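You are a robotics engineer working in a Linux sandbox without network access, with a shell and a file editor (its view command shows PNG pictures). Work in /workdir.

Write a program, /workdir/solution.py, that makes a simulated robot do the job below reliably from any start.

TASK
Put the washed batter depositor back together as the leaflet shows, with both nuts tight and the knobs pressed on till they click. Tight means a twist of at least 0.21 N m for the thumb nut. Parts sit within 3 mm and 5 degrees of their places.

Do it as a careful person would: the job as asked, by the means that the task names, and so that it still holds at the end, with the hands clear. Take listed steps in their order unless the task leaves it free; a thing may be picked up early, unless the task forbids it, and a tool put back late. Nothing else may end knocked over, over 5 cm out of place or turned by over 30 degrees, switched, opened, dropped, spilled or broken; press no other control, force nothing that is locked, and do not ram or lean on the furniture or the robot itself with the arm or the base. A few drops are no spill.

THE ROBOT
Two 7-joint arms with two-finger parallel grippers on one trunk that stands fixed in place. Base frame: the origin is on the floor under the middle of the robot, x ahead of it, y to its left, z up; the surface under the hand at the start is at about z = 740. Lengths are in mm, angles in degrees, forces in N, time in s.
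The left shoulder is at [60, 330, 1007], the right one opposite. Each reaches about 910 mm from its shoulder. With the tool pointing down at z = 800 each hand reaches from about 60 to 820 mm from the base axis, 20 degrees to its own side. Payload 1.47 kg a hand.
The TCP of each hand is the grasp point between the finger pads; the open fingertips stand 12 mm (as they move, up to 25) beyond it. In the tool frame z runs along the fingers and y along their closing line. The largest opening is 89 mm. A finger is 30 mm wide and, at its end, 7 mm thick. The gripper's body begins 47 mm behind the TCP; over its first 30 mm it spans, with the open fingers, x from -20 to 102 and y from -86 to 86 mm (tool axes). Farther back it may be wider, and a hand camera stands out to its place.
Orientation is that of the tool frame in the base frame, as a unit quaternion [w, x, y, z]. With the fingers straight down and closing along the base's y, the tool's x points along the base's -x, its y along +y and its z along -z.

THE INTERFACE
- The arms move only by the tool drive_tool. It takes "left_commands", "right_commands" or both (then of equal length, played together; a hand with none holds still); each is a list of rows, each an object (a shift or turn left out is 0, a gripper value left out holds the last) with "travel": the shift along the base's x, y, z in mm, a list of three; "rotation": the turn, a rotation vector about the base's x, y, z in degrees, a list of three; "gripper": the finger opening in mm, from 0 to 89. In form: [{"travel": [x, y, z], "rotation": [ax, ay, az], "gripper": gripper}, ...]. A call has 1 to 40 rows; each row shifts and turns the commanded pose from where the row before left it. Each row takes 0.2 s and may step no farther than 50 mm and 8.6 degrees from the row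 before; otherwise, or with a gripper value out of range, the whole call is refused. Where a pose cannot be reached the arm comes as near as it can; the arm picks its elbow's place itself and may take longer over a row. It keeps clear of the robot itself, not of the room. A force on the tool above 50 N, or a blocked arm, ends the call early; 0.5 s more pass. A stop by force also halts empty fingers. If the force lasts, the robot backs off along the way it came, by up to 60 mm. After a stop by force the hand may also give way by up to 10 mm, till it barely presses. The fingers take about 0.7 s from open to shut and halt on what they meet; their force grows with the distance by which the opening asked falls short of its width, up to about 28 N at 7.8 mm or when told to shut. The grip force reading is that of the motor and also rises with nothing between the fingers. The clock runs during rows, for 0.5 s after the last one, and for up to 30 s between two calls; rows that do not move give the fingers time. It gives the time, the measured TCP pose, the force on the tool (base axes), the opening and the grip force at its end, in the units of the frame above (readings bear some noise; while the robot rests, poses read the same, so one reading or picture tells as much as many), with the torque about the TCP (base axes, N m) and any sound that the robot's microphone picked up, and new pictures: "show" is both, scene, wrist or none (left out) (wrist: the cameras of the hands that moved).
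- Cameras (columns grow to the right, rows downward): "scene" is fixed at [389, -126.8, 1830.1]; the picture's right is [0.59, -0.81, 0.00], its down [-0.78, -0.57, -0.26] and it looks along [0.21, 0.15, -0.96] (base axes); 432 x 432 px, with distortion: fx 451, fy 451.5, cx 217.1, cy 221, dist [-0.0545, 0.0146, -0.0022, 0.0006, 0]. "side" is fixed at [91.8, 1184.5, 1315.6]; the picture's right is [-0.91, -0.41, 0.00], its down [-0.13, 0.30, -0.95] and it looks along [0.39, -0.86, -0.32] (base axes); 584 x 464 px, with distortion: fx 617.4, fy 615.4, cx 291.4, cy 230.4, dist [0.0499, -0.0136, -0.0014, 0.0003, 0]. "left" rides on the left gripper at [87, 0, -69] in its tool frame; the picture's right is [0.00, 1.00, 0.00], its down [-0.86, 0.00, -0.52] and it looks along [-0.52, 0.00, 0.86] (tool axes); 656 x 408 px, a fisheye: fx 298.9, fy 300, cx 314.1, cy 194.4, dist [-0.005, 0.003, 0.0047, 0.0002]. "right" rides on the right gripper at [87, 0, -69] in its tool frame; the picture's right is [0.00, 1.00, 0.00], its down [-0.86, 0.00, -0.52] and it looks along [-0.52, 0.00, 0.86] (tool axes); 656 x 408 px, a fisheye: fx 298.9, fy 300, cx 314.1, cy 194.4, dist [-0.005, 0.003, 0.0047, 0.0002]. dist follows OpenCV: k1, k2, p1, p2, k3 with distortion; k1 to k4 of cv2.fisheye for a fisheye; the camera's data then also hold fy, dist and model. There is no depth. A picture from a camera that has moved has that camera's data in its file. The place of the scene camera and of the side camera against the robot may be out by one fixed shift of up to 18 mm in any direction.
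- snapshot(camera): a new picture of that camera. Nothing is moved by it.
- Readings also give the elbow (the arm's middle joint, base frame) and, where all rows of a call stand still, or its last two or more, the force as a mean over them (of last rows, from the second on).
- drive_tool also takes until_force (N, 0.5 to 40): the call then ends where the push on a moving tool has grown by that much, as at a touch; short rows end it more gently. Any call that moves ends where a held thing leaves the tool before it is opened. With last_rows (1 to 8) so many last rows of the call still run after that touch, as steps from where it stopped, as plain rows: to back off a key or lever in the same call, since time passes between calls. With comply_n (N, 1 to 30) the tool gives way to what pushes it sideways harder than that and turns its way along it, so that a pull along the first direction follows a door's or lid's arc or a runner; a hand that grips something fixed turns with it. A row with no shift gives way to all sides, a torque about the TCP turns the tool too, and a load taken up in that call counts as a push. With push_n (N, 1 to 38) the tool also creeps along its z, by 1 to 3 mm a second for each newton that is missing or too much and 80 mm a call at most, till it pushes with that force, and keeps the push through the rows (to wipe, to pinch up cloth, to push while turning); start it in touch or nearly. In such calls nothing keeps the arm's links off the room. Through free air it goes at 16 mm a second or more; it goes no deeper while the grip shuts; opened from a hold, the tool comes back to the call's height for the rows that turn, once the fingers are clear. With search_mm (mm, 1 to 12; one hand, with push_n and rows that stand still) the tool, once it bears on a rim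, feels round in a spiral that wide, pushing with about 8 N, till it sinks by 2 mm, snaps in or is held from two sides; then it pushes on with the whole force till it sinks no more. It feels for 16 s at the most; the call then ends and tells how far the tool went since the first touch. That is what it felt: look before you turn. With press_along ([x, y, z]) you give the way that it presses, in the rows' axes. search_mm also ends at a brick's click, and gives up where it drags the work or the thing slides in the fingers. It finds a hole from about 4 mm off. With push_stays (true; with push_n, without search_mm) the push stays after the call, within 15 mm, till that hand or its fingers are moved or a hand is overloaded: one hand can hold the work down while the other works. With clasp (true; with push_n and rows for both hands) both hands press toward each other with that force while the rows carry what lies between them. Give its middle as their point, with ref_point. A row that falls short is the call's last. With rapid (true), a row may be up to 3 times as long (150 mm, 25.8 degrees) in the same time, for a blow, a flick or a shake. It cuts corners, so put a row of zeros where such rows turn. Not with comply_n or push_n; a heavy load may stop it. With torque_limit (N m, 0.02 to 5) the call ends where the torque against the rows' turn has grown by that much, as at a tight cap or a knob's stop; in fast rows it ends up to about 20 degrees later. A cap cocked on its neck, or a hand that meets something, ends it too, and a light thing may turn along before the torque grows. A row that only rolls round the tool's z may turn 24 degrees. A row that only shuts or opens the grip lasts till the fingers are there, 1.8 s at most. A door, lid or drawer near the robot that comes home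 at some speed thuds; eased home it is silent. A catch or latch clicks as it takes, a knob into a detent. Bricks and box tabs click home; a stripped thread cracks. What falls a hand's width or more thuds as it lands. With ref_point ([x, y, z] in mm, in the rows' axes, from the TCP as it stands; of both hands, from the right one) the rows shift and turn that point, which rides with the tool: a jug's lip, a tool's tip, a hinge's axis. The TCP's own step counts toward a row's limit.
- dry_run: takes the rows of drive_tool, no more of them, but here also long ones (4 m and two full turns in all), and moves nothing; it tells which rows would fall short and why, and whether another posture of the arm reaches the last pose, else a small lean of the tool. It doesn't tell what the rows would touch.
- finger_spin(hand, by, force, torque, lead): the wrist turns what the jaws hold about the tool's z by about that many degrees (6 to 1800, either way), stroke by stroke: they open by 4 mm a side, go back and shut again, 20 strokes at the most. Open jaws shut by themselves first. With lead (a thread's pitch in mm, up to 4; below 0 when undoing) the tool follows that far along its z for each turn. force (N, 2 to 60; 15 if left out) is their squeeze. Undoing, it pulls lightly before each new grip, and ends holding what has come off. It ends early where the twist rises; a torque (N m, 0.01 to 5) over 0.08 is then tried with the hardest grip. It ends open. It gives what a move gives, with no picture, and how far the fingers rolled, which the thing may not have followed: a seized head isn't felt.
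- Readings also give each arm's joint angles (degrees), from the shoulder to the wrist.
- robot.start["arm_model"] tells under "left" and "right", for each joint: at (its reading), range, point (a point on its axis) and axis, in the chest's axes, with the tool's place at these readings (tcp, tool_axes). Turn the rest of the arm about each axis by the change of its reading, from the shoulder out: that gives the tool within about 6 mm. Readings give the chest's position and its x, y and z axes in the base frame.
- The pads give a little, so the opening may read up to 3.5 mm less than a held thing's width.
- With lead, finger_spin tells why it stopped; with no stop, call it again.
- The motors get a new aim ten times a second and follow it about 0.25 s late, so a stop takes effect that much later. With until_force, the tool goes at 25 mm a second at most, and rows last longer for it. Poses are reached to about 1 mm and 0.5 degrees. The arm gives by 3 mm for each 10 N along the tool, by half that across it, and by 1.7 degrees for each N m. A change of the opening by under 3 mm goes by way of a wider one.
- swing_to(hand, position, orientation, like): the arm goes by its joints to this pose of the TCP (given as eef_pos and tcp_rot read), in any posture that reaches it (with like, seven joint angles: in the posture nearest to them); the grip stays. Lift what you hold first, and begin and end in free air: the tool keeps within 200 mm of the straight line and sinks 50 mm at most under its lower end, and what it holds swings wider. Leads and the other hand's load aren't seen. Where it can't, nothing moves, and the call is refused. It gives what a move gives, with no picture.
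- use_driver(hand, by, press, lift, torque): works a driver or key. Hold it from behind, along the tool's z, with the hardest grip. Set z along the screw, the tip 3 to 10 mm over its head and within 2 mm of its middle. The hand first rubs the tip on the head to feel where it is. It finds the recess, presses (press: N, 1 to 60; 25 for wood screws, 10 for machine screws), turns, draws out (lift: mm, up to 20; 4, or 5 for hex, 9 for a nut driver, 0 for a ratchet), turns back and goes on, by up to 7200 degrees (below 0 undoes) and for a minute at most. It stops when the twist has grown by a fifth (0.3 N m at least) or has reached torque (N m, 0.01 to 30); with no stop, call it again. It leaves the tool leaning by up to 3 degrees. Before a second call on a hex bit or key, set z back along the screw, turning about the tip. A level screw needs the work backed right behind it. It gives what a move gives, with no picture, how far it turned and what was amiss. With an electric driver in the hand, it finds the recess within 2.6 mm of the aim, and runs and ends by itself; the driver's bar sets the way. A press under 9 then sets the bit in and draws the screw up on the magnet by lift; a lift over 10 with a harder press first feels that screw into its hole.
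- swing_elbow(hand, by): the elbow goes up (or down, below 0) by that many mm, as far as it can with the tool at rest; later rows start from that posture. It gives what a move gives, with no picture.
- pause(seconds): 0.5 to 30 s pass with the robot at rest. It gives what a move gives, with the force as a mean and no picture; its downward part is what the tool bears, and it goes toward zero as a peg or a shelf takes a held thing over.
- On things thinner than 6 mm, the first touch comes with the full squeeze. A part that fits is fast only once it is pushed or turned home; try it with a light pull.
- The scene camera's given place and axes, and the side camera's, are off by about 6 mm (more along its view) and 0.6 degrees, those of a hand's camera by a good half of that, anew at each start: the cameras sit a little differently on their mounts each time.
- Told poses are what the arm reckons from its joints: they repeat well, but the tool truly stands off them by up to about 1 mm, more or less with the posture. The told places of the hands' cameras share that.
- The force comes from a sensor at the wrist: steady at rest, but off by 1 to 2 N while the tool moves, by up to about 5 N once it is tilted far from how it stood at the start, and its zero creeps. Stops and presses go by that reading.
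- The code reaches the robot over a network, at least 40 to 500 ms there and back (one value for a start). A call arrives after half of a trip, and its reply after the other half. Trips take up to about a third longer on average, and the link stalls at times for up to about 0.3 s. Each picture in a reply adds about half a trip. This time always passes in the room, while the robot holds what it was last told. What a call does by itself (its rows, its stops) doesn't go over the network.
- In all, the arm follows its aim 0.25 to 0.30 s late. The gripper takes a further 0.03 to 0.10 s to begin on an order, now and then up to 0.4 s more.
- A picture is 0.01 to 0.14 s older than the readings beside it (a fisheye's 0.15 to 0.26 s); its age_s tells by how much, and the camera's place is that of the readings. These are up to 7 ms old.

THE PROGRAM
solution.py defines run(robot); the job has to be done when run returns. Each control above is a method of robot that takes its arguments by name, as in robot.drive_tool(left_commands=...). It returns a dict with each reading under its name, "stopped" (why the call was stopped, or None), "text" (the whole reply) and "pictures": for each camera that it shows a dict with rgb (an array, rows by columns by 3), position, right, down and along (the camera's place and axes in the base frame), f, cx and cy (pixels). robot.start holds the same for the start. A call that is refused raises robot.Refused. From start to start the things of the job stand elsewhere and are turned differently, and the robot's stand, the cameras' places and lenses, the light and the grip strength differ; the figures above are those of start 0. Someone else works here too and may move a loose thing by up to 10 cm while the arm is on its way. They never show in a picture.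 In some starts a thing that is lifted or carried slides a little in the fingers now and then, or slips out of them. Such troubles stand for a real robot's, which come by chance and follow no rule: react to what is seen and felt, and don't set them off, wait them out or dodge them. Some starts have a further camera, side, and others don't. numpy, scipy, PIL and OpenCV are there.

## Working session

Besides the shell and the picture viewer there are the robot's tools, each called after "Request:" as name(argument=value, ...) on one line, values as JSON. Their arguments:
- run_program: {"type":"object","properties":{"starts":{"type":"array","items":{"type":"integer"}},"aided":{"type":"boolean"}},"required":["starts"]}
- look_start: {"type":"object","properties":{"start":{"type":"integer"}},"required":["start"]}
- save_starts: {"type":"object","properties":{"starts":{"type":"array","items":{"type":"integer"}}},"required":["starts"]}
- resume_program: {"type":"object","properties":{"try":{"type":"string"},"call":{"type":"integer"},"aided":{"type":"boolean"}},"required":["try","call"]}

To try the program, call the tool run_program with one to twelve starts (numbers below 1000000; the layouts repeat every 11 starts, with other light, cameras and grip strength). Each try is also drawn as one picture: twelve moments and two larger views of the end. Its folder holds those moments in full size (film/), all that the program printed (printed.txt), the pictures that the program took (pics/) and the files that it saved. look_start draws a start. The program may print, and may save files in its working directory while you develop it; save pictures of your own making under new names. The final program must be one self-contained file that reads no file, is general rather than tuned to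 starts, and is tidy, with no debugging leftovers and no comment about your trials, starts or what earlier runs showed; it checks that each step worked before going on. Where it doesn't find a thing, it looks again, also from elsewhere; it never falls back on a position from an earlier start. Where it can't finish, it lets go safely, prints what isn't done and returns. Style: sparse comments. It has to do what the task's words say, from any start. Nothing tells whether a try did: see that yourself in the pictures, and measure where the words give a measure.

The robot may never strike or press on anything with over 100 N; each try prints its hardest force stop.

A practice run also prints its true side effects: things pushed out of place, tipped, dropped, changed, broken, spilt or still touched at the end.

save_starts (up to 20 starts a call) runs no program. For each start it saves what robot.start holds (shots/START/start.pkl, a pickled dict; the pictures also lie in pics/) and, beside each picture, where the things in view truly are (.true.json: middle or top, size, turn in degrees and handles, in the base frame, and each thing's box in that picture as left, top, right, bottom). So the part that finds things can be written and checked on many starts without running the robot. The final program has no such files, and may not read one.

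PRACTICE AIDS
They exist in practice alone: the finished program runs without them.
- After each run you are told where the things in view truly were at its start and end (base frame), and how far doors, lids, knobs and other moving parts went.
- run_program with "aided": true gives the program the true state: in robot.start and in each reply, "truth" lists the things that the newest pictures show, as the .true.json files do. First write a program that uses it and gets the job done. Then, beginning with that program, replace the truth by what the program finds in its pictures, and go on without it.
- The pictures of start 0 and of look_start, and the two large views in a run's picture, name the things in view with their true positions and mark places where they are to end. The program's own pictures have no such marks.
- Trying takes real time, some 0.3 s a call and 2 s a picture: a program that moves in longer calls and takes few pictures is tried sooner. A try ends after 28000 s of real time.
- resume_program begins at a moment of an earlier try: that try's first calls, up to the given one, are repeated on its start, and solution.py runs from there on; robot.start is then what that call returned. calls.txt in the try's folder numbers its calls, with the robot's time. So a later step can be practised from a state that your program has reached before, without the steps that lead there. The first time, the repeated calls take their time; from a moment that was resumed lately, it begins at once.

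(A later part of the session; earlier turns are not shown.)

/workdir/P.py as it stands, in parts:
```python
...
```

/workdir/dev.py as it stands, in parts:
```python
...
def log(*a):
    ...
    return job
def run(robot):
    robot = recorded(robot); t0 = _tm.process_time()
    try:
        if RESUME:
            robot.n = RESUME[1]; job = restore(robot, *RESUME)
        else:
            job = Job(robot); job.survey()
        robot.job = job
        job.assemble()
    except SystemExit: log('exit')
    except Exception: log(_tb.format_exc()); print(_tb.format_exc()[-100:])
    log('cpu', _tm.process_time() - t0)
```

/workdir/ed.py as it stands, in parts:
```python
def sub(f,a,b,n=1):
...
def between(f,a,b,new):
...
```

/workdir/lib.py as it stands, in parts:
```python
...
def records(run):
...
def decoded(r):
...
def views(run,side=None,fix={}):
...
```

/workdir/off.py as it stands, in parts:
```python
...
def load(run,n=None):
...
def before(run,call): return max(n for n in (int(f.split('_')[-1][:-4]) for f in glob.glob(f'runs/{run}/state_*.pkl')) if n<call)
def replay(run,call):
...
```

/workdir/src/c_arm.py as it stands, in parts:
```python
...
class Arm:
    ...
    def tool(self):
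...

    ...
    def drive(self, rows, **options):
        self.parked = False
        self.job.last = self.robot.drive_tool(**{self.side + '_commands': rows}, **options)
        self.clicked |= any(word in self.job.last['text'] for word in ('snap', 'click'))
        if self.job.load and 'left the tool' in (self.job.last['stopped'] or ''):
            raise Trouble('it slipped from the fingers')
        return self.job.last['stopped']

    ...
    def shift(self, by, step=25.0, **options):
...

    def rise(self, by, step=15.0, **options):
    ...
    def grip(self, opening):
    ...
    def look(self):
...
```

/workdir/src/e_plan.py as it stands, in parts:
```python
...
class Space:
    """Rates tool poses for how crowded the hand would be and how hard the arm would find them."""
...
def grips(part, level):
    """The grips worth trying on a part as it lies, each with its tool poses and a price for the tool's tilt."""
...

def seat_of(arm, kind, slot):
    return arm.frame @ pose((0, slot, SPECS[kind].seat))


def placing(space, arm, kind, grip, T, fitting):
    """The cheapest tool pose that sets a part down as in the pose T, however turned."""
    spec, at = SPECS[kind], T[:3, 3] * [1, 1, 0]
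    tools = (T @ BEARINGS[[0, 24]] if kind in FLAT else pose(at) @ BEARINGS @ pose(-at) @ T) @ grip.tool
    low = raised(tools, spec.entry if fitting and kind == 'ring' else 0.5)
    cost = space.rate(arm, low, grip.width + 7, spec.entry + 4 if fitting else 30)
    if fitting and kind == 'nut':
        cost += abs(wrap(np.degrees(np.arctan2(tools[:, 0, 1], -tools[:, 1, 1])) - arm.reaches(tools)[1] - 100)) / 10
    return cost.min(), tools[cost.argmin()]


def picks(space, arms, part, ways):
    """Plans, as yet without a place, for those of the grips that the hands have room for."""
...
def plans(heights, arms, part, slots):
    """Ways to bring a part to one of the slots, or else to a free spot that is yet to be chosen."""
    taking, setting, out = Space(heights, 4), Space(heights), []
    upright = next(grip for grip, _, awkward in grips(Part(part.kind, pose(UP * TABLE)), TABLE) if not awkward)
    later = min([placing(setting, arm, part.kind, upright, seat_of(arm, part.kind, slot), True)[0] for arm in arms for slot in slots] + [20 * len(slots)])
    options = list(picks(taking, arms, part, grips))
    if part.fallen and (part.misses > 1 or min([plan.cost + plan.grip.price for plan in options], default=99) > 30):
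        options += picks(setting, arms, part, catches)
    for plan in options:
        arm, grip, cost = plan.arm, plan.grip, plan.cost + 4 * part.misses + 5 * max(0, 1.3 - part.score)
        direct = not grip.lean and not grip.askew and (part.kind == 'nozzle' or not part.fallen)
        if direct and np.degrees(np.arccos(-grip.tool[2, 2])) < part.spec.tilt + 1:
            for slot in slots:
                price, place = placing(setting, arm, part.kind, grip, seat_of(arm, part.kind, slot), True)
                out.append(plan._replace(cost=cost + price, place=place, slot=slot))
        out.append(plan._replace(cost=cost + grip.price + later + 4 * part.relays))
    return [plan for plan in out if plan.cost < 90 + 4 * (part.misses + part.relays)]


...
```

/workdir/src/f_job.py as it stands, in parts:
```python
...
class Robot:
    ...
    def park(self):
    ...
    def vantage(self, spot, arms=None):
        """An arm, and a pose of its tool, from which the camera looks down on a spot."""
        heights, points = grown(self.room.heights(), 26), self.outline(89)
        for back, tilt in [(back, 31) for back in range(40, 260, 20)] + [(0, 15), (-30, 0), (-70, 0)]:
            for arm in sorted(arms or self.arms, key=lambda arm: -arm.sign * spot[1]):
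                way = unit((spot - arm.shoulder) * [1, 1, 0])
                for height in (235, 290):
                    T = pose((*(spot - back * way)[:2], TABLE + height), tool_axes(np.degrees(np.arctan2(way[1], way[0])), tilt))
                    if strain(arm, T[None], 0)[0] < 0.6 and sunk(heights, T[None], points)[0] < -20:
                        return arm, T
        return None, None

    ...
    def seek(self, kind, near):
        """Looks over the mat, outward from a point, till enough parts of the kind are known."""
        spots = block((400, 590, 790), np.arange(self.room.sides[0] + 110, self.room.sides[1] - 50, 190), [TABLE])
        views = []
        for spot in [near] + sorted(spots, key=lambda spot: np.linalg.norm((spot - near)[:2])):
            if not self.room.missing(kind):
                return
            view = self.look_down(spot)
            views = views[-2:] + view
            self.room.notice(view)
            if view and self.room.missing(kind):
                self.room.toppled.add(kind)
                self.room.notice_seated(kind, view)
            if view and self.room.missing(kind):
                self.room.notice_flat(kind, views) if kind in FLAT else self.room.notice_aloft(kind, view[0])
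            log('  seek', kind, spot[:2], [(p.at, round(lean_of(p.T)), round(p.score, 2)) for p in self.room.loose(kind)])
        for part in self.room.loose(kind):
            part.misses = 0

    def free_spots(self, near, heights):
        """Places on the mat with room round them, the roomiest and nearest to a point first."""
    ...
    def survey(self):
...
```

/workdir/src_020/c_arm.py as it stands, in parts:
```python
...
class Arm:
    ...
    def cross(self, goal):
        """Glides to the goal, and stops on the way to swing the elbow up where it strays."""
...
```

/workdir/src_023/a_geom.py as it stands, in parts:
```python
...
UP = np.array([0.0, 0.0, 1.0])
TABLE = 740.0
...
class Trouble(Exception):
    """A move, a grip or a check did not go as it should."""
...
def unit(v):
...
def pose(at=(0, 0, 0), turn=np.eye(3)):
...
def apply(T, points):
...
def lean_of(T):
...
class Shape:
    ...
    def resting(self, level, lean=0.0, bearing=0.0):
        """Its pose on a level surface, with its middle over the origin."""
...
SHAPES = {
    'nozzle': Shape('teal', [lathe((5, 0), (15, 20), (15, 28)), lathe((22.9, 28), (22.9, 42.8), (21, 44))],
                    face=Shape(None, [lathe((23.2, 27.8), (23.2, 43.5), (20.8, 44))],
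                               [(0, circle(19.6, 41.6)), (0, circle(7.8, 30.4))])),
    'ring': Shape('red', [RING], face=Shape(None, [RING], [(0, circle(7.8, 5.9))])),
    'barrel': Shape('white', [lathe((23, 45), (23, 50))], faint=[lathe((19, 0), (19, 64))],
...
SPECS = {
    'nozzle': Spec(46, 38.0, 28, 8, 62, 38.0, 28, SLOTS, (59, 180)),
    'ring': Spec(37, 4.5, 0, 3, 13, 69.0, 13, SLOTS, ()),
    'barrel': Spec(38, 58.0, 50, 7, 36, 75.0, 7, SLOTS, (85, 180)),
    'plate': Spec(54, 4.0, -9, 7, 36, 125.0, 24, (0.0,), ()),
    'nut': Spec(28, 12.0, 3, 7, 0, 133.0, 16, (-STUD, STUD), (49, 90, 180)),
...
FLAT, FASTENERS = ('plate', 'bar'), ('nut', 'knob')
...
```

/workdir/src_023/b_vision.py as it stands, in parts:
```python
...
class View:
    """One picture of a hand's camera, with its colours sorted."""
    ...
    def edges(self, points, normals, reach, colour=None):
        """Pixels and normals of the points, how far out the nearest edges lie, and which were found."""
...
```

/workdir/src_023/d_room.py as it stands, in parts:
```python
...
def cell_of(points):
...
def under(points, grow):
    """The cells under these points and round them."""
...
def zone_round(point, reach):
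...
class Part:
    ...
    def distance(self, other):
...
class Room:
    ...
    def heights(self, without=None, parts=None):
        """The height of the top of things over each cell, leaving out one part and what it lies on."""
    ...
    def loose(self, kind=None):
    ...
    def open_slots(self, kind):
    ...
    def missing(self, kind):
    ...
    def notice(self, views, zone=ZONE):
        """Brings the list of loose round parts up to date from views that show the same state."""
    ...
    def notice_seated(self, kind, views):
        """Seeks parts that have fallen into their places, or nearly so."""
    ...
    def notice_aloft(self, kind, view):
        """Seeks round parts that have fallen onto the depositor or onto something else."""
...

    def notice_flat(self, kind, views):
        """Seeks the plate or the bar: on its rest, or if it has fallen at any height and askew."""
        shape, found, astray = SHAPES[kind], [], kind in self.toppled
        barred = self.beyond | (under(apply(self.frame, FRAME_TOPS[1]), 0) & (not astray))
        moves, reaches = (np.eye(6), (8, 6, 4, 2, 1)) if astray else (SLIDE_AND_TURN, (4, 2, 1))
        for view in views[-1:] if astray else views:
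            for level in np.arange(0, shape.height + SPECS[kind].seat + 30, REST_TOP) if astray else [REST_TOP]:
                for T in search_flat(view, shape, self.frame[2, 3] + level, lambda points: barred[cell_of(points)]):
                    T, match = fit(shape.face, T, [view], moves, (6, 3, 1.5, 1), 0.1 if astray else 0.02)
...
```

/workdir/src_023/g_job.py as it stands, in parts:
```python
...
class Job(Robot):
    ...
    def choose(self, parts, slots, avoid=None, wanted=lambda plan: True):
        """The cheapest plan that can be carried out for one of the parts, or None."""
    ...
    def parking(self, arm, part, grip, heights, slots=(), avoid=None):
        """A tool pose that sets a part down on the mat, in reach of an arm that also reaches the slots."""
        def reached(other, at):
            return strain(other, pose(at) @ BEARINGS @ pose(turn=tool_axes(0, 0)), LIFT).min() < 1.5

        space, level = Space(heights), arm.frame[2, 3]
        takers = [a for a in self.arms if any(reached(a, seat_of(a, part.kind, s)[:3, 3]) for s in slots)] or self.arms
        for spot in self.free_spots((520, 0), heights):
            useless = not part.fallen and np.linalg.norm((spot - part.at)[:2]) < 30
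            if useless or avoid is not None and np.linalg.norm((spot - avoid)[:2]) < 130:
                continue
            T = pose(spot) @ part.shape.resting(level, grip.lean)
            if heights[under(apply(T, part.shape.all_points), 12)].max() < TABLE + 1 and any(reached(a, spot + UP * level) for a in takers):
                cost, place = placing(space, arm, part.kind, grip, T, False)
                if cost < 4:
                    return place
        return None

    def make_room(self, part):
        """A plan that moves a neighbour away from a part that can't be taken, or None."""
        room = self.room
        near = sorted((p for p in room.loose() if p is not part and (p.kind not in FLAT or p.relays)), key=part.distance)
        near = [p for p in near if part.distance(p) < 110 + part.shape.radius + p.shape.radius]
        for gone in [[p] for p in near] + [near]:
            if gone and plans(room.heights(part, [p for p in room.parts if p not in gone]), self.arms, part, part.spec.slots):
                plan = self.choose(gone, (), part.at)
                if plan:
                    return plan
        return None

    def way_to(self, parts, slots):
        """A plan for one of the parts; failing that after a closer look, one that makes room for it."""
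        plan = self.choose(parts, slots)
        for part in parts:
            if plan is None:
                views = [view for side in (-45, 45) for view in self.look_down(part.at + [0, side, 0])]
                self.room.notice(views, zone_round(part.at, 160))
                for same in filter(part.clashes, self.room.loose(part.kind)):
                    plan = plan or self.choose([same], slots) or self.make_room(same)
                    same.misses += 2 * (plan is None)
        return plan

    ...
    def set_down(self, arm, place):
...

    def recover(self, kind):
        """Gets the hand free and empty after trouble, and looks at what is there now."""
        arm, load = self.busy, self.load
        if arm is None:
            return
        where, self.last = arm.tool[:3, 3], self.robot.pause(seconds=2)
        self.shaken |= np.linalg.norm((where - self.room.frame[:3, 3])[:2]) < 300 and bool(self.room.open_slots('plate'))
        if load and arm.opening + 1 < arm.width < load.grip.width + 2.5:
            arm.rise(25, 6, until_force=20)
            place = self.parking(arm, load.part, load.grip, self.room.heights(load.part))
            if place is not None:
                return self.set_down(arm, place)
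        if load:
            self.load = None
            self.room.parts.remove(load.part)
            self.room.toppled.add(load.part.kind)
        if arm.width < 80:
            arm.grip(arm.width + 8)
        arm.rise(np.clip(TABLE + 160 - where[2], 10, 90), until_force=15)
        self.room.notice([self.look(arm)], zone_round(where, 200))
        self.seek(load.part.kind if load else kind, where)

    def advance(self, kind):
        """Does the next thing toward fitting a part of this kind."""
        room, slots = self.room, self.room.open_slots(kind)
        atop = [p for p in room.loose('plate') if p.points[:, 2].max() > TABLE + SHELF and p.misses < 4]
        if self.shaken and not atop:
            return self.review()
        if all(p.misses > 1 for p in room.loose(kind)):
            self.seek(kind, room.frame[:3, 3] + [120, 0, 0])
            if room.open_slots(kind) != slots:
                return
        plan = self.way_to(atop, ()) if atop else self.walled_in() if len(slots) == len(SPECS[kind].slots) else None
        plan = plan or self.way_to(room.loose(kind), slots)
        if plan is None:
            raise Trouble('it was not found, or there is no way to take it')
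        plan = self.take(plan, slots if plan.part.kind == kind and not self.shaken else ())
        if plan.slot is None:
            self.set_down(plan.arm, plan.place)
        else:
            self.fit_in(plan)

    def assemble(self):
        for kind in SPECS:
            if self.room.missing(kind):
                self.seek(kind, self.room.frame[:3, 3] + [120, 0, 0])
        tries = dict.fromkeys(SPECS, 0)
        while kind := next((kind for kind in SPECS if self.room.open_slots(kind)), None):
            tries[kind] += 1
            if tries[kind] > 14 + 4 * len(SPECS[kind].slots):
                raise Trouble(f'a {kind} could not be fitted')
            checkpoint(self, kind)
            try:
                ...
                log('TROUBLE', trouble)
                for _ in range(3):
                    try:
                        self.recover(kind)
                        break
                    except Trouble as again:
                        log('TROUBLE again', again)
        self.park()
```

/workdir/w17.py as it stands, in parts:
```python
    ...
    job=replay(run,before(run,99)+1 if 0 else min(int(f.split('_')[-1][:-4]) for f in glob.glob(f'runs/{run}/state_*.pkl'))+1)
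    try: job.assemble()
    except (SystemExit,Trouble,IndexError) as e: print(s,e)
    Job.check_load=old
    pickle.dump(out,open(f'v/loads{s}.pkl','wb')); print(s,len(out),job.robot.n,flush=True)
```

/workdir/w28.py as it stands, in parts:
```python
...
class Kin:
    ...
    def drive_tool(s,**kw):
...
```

View /workdir/v/p.png

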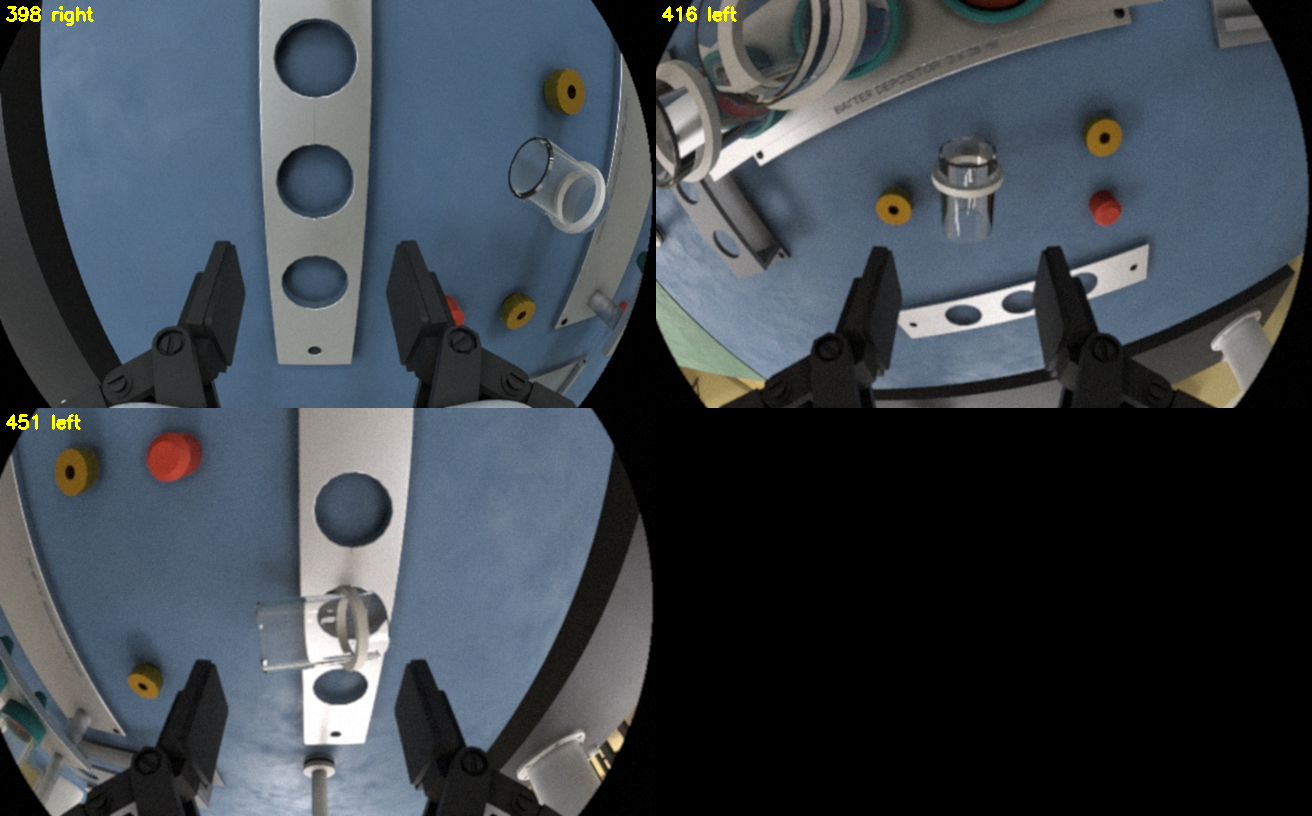

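```bash
cd /workdir; SRC=src_023 python3 - <<'E'
from off import *
job=load('023_start65',427); room=job.room
b=room.loose('barrel')[0]; H=room.heights(b); p=room.loose('plate')[0]
print(p.T.round(2),H[cell_of(np.array([430,50.]))],H[cell_of(np.array([409,59.]))],job.arms[0].frame[2,3],job.arms[1].frame[2,3])
print(job.free_spots((520,0),H)[:6])
job=replay('023_start65',428); room=job.room
old=job.parking
def parking(arm,part,grip,heights,*a):
    r=old(arm,part,grip,heights,*a); print('parking',r[:3,3] if r is not None else None,heights[cell_of(np.array([430,50.]))],[(q.kind,q.at) for q in room.loose('plate')]); return r
job.parking=parking
job.load=None
class Stop(Exception): pass
def sd(*a): raise Stop
job.sight0=job.sight; n=[0]
def sight(arm,part,views):
    n[0]+=1
    if n[0]>1: raise SystemExit
    return job.sight0(arm,part,views)
job.sight=sight
job.advance('barrel')
E
```

```text
[[ -1.    -0.     0.   409.19]
 [  0.    -1.    -0.    59.41]
 [  0.    -0.     1.   739.59]
 [  0.     0.     0.     1.  ]] 747.8978 747.8978 740.4082280311885 740.304222499946
[array([ 510., -150.,    0.]), array([ 400., -190.,    0.]), array([ 380., -220.,    0.]), array([ 460., -170.,    0.]), array([ 380., -260.,    0.]), array([510.,  50.,   0.])]
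parking [534.41  41.31 793.81] 747.8978 [('plate', array([409.2 ,  59.39, 747.59]))]
plan barrel [571.78  56.17 758.23] 90 left 30.444780076368367 [-20.67   6.  ] 57 None [-37.5  79.3] 17 [534.41  41.31]
  sight 1 [527.6   72.71 761.53] 0.6067415730337079 free [526.41  73.04 757.24] 87.47508363683174 0.5955056179775281
parking [430.76  50.   780.13] 747.8978 [('plate', array([409.2 ,  59.39, 747.59]))]
plan barrel [572.    55.87 762.4 ] 89 left 32.78644158208803 [69.23  0.  ] 75.17839711585785 None [-90.  -0.] 88.9559918604693 [430.76  50.  ]
```

```bash
cd /workdir; python3 - <<'E'
from ed import *
sub('src/e_plan.py',"spec, at = SPECS[kind], T[:3, 3] * [1, 1, 0]","spec, at = SPECS[kind], apply(T, SHAPES[kind].middle) * [1, 1, 0]")
between('src/g_job.py',"            T = pose(spot) @ part.shape.resting(level, grip.lean)","        return None",'''            T = pose(spot) @ part.shape.resting(level, grip.lean)
            if free(T) and any(reached(a, spot + UP * level) for a in takers):
                cost, place = placing(space, arm, part.kind, grip, T, False)
                if cost < 4 and free(place @ np.linalg.inv(grip.tool)):
                    return place
''')
sub('src/g_job.py','''        space, level = Space(heights), arm.frame[2, 3]
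        takers''','''        def free(T):
            return heights[under(apply(T, part.shape.all_points), 12)].max() < TABLE + 1

        space, level = Space(heights), arm.frame[2, 3]
        takers''')
between('src/g_job.py',"    def make_room(","    def way_to(",'''    def make_room(self, part):
        """A plan that moves a neighbour away from a part that can't be taken, or None."""
        def ease(gone):
            heights = self.room.heights(part, [p for p in self.room.parts if p not in gone])
            return min([plan.cost for plan in plans(heights, self.arms, part, part.spec.slots)], default=999)

        near = [p for p in self.room.loose() if p is not part and (p.kind not in FLAT or p.relays) and p.misses < 4]
        near = sorted((p for p in near if part.distance(p) < 110 + part.shape.radius + p.shape.radius), key=part.distance)
        now = ease([])
        for gone in [[p] for p in near] + [near]:
            if gone and ease(gone) < now - 2:
                plan = self.choose(gone, (), part.at)
                if plan:
                    return plan
        return None

''')
between('src/f_job.py',"                self.room.toppled.add(kind)\n                self.room.notice_seated","            log('  seek'","                self.room.notice_astray(kind, views)\n")
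sub('src/d_room.py','''    def notice_flat(self, kind, views):''','''    def notice_astray(self, kind, views):
        """Seeks parts that have fallen and are not to be seen on the mat."""
        self.toppled.add(kind)
        if kind in FLAT:
            self.notice_flat(kind, views)
            if any(np.hypot(*(p.T - self.frame)[:2, 3]) < 6 and abs(p.T[:3, 1] @ self.frame[:3, 1]) > 0.997 for p in self.loose(kind)):
                self.notice_seated(kind, views[-1:])
        else:
            self.notice_seated(kind, views[-1:])
            if self.missing(kind):
                self.notice_aloft(kind, views[-1])

    def notice_flat(self, kind, views):''')
E
cat > w29.py <<'E'
from off import *
import re
for run in sys.argv[1:]:
    L=open(f'runs/{run}/log.txt').read().split('\n')
    k=[i for i,l in enumerate(L) if 'seek plate' in l][0]; n=int(L[k].split()[0])
    job=load(run,before(run,n)); fx={a.side:a.fix for a in job.arms}; R=records(run); room=job.room
    ns=[i for i in range(n-8,n+1) if 'show' in R[i][1]]
    def V(n):
        r=decoded(R[n][2]); side=[c for c in r['pictures']][0]; return View(r['pictures'][side],r[side+'_width'],fx[side])
    room.parts=[p for p in room.parts if p.kind!='plate']; print(run,ns); t=time.time()
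    v=V(n); room.notice([v]); room.notice_astray('plate',[v])
    print('   ',round(time.time()-t),[(p.at,lean_of(p.T).round(),round(p.score,2)) for p in room.loose('plate')])
    for slots in ((),):
        t=time.time(); plan=job.choose(room.loose('plate'),slots); print('   ',round(time.time()-t),plan and plan.grip.tool[:3,3])
E
python3 w29.py 023_start55 023_start58 023_start59 023_start63 023_start64 | cut -c1-200
```

```text
023_start55 [371, 375]
flat [(np.float64(0.85), array([ 703.7 , -177.87,  759.54]), array([  6.9,   1.4, 126.8])), (np.float64(0.84), array([ 703.67, -177.87,  759.56]), array([  6.8,   1.4, 126.8])), (np.float64(0.84), arr
    4 [(array([ 703.7 , -177.87,  759.54]), np.float64(6.0), np.float64(1.85))]
plan plate [ 703.7  -177.87  759.54] 6 right 36.3637764006755 [36.77  2.53] 65 None [-90.   6.] 0 [ 440.   -213.91]
    1 [  0.   -26.09  24.96]
023_start58 [362, 366]
flat [(np.float64(0.69), array([ 673.02, -261.83,  813.94]), array([ 0.1, -0.7, 54.6])), (np.float64(0.68), array([ 673.01, -261.84,  813.93]), array([ 0.1, -0.8, 54.6])), (np.float64(0.68), array([ 6
    5 [(array([ 673.02, -261.83,  813.94]), np.float64(1.0), np.float64(1.69))]
plan plate [ 673.02 -261.83  813.94] 1 right 38.50651676999962 [-35.37 -11.78] 65 None [-90. -12.] 0 [ 500.   -136.45]
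    1 [-0.   26.45 26.15]
023_start59 [367, 371]
flat [(np.float64(0.93), array([588.31, -73.78, 747.42]), array([-0.2, -2.3,  1.8])), (np.float64(0.93), array([588.31, -73.78, 747.42]), array([-0.2, -2.4,  1.8])), (np.float64(0.91), array([588.29, 
    5 [(array([588.31, -73.78, 747.42]), np.float64(2.0), np.float64(1.93))]
plan plate [588.31 -73.78 747.42] 2 right 56.501454325635954 [91.76 41.75] 60 None [90. 42.] 0 [ 450.   -103.41]
    1 [ -0.   -93.41  28.23]
023_start63 [416, 420]
flat [(np.float64(0.68), array([ 674.41, -131.31,  755.28]), array([-23. ,  18. , 102.1])), (np.float64(0.66), array([ 674.44, -131.31,  755.31]), array([-23. ,  18. , 102.1])), (np.float64(0.56), arr
    7 [(array([ 674.41, -131.31,  755.28]), np.float64(25.0), np.float64(1.68))]
    1 None
023_start64 [335, 339]
flat [(np.float64(0.87), array([ 676.86, -154.54,  764.8 ]), array([-14.5,   5.7,  98.8])), (np.float64(0.87), array([ 676.85, -154.54,  764.79]), array([-14.5,   5.7,  98.8])), (np.float64(0.87), arr
    5 [(array([ 676.86, -154.54,  764.8 ]), np.float64(14.0), np.float64(1.87))]
plan plate [ 676.86 -154.54  764.8 ] 14 left 37.002986238872275 [ 8.8  16.49] 65 None [-90.  12.] 0 [440.   -23.55]
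    1 [  0.   -26.45  26.15]
```

```bash
cd /workdir; python3 - <<'E'
from ed import *
sub('src/e_plan.py','''def seat_of(''','''def edge_catches(part, level):
    """Grips with the hand level on a flat part that leans on one of its long edges."""
    y = part.T[:3, 1]
    x = unit(np.cross(y, UP))
    flat = copy(part)
    flat.T = pose(part.T[:3, 3] - UP * abs(part.T[2, 0]) * part.spec.width / 2, np.column_stack([x, y, np.cross(x, y)]))
    for grip, tools, awkward in grips(flat, level):
        yield grip._replace(askew=True), tools, awkward + 5


def seat_of(''')
sub('src/e_plan.py','''        options += picks(setting, arms, part, catches)
''','''        options += picks(setting, arms, part, catches)
    if part.kind in FLAT and abs(part.T[2, 0]) > 0.1:
        options += picks(setting, arms, part, edge_catches)
''')
E
python3 w29.py 023_start63 023_start64 | cut -c1-200;  python3 P.py 023_start63 420 416
```

```text
023_start63 [416, 420]
flat [(np.float64(0.68), array([ 674.41, -131.31,  755.28]), array([-23. ,  18. , 102.1])), (np.float64(0.66), array([ 674.44, -131.31,  755.31]), array([-23. ,  18. , 102.1])), (np.float64(0.56), arr
    7 [(array([ 674.41, -131.31,  755.28]), np.float64(25.0), np.float64(1.68))]
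plan plate [ 674.41 -131.31  755.28] 25 right 42.2318131093227 [14.05 12.01] 65 None [90. 12.] 0 [540.   -66.45]
    2 [  0.   -26.45  26.15]
023_start64 [335, 339]
flat [(np.float64(0.87), array([ 676.86, -154.54,  764.8 ]), array([-14.5,   5.7,  98.8])), (np.float64(0.87), array([ 676.85, -154.54,  764.79]), array([-14.5,   5.7,  98.8])), (np.float64(0.87), arr
    6 [(array([ 676.86, -154.54,  764.8 ]), np.float64(14.0), np.float64(1.87))]
plan plate [ 676.86 -154.54  764.8 ] 14 left 37.002986238872275 [ 8.8  16.49] 65 None [-90.  12.] 0 [440.   -23.55]
    1 [  0.   -26.45  26.15]
```

View /workdir/v/p.png

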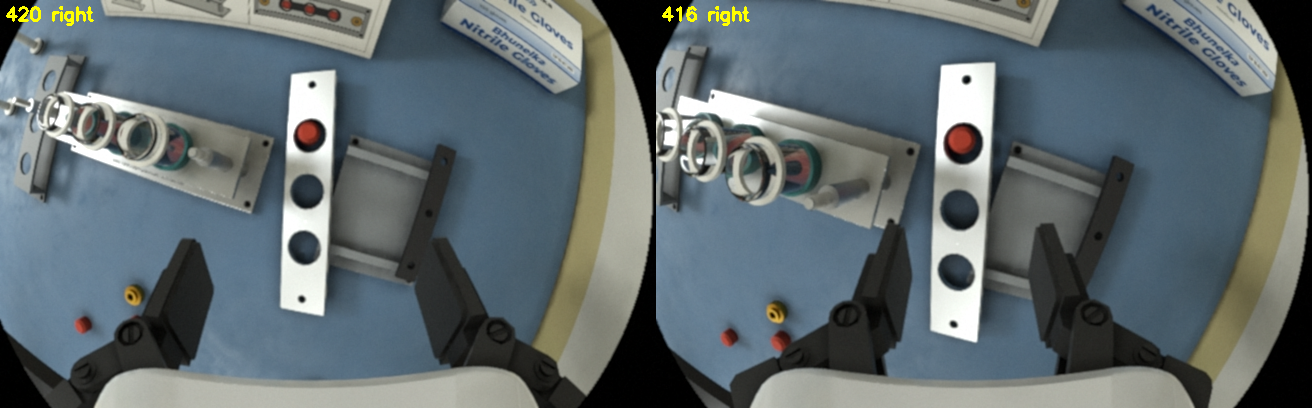

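```bash
cd /workdir; python3 - <<'E'
from ed import *
sub('src/c_arm.py','''        self.job.last = self.robot.drive_tool(**{self.side + '_commands': rows}, **options)
''','''        try:
            self.job.last = self.robot.drive_tool(**{self.side + '_commands': rows}, **options)
        except self.robot.Refused as refusal:
            raise Trouble(f'a move was refused: {refusal}')
''')
between('src/g_job.py','    def recover(self, kind):','    def advance(','''    def let_go(self):
        """Gets the hand free and empty. Gives the part that it has lost, if it has lost one."""
        arm, load = self.busy, self.load
        self.last = self.robot.pause(seconds=2)
        if load and arm.opening + 1 < arm.width < load.grip.width + 2.5:
            arm.rise(25, 6, until_force=20)
            place = self.parking(arm, load.part, load.grip, self.room.heights(load.part))
            if place is not None:
                return self.set_down(arm, place)
            arm.shift(-UP * 200, 5, until_force=4)
        if load:
            self.load = None
            self.room.parts.remove(load.part)
            self.room.toppled.add(load.part.kind)
        if arm.width < 80:
            arm.grip(arm.width + 8)
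        arm.rise(np.clip(TABLE + 160 - arm.tool[2, 3], 10, 90), until_force=15)
        return load and load.part

    def recover(self, kind):
        """Frees the hand after trouble, and looks at what is there now."""
        arm, where = self.busy, self.busy.tool[:3, 3]
        self.shaken |= np.linalg.norm((where - self.room.frame[:3, 3])[:2]) < 300 and bool(self.room.open_slots('plate'))
        lost = self.let_go()
        self.room.notice([self.look(arm)], zone_round(arm.tool[:3, 3], 200))
        self.seek(lost.kind if lost else kind, where)

''')
sub('src/g_job.py','''                for _ in range(3):
                    try:
                        self.recover(kind)
                        break
                    except Trouble as again:
                        log('TROUBLE again', again)
        self.park()
''','''                self.persist(lambda: self.recover(kind))

    def persist(self, action):
        """Tries something with the busy arm till it goes through without trouble, three times at most."""
        for _ in range(3 if self.busy else 0):
            try:
                return action()
            except Trouble as trouble:
                log('TROUBLE again', trouble)
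                continue

    def withdraw(self):
        if self.load or self.busy.tool[2, 3] < TABLE + 150:
            self.let_go()
        self.park()

    def left_undone(self):
        counts = {kind: len(self.room.open_slots(kind) if self.room else spec.slots) for kind, spec in SPECS.items()}
        return ', '.join(f'{count} x {kind}' for kind, count in counts.items() if count)
''')
open('/workdir/src/z_run.py','w').write('''

def run(robot):
    job = Job(robot)
    try:
        job.survey()
        job.assemble()
        print('The depositor is put together.')
    except Trouble as trouble:
        print(f'Not finished, as {trouble}. Not fitted: {job.left_undone()}.')
    job.persist(job.withdraw)
''')
sub('dev.py','''        job.assemble()
''','''        try: job.assemble()
        except Trouble as trouble: log('GAVE UP', trouble, job.left_undone()); print('GAVE UP', trouble)
        job.persist(job.withdraw)
''')
sub('S','pressed"','pressed\\|GAVE\\|leant"')
E
rm -rf src_024; cp -r src src_024; CAP=3000 DROPS="dict(plate=.6,bar=.6,nozzle=.1,ring=.1,barrel=.2,nut=.3,piston=.2,knob=.25)" ./build.sh none
```

```text
(no output)
```

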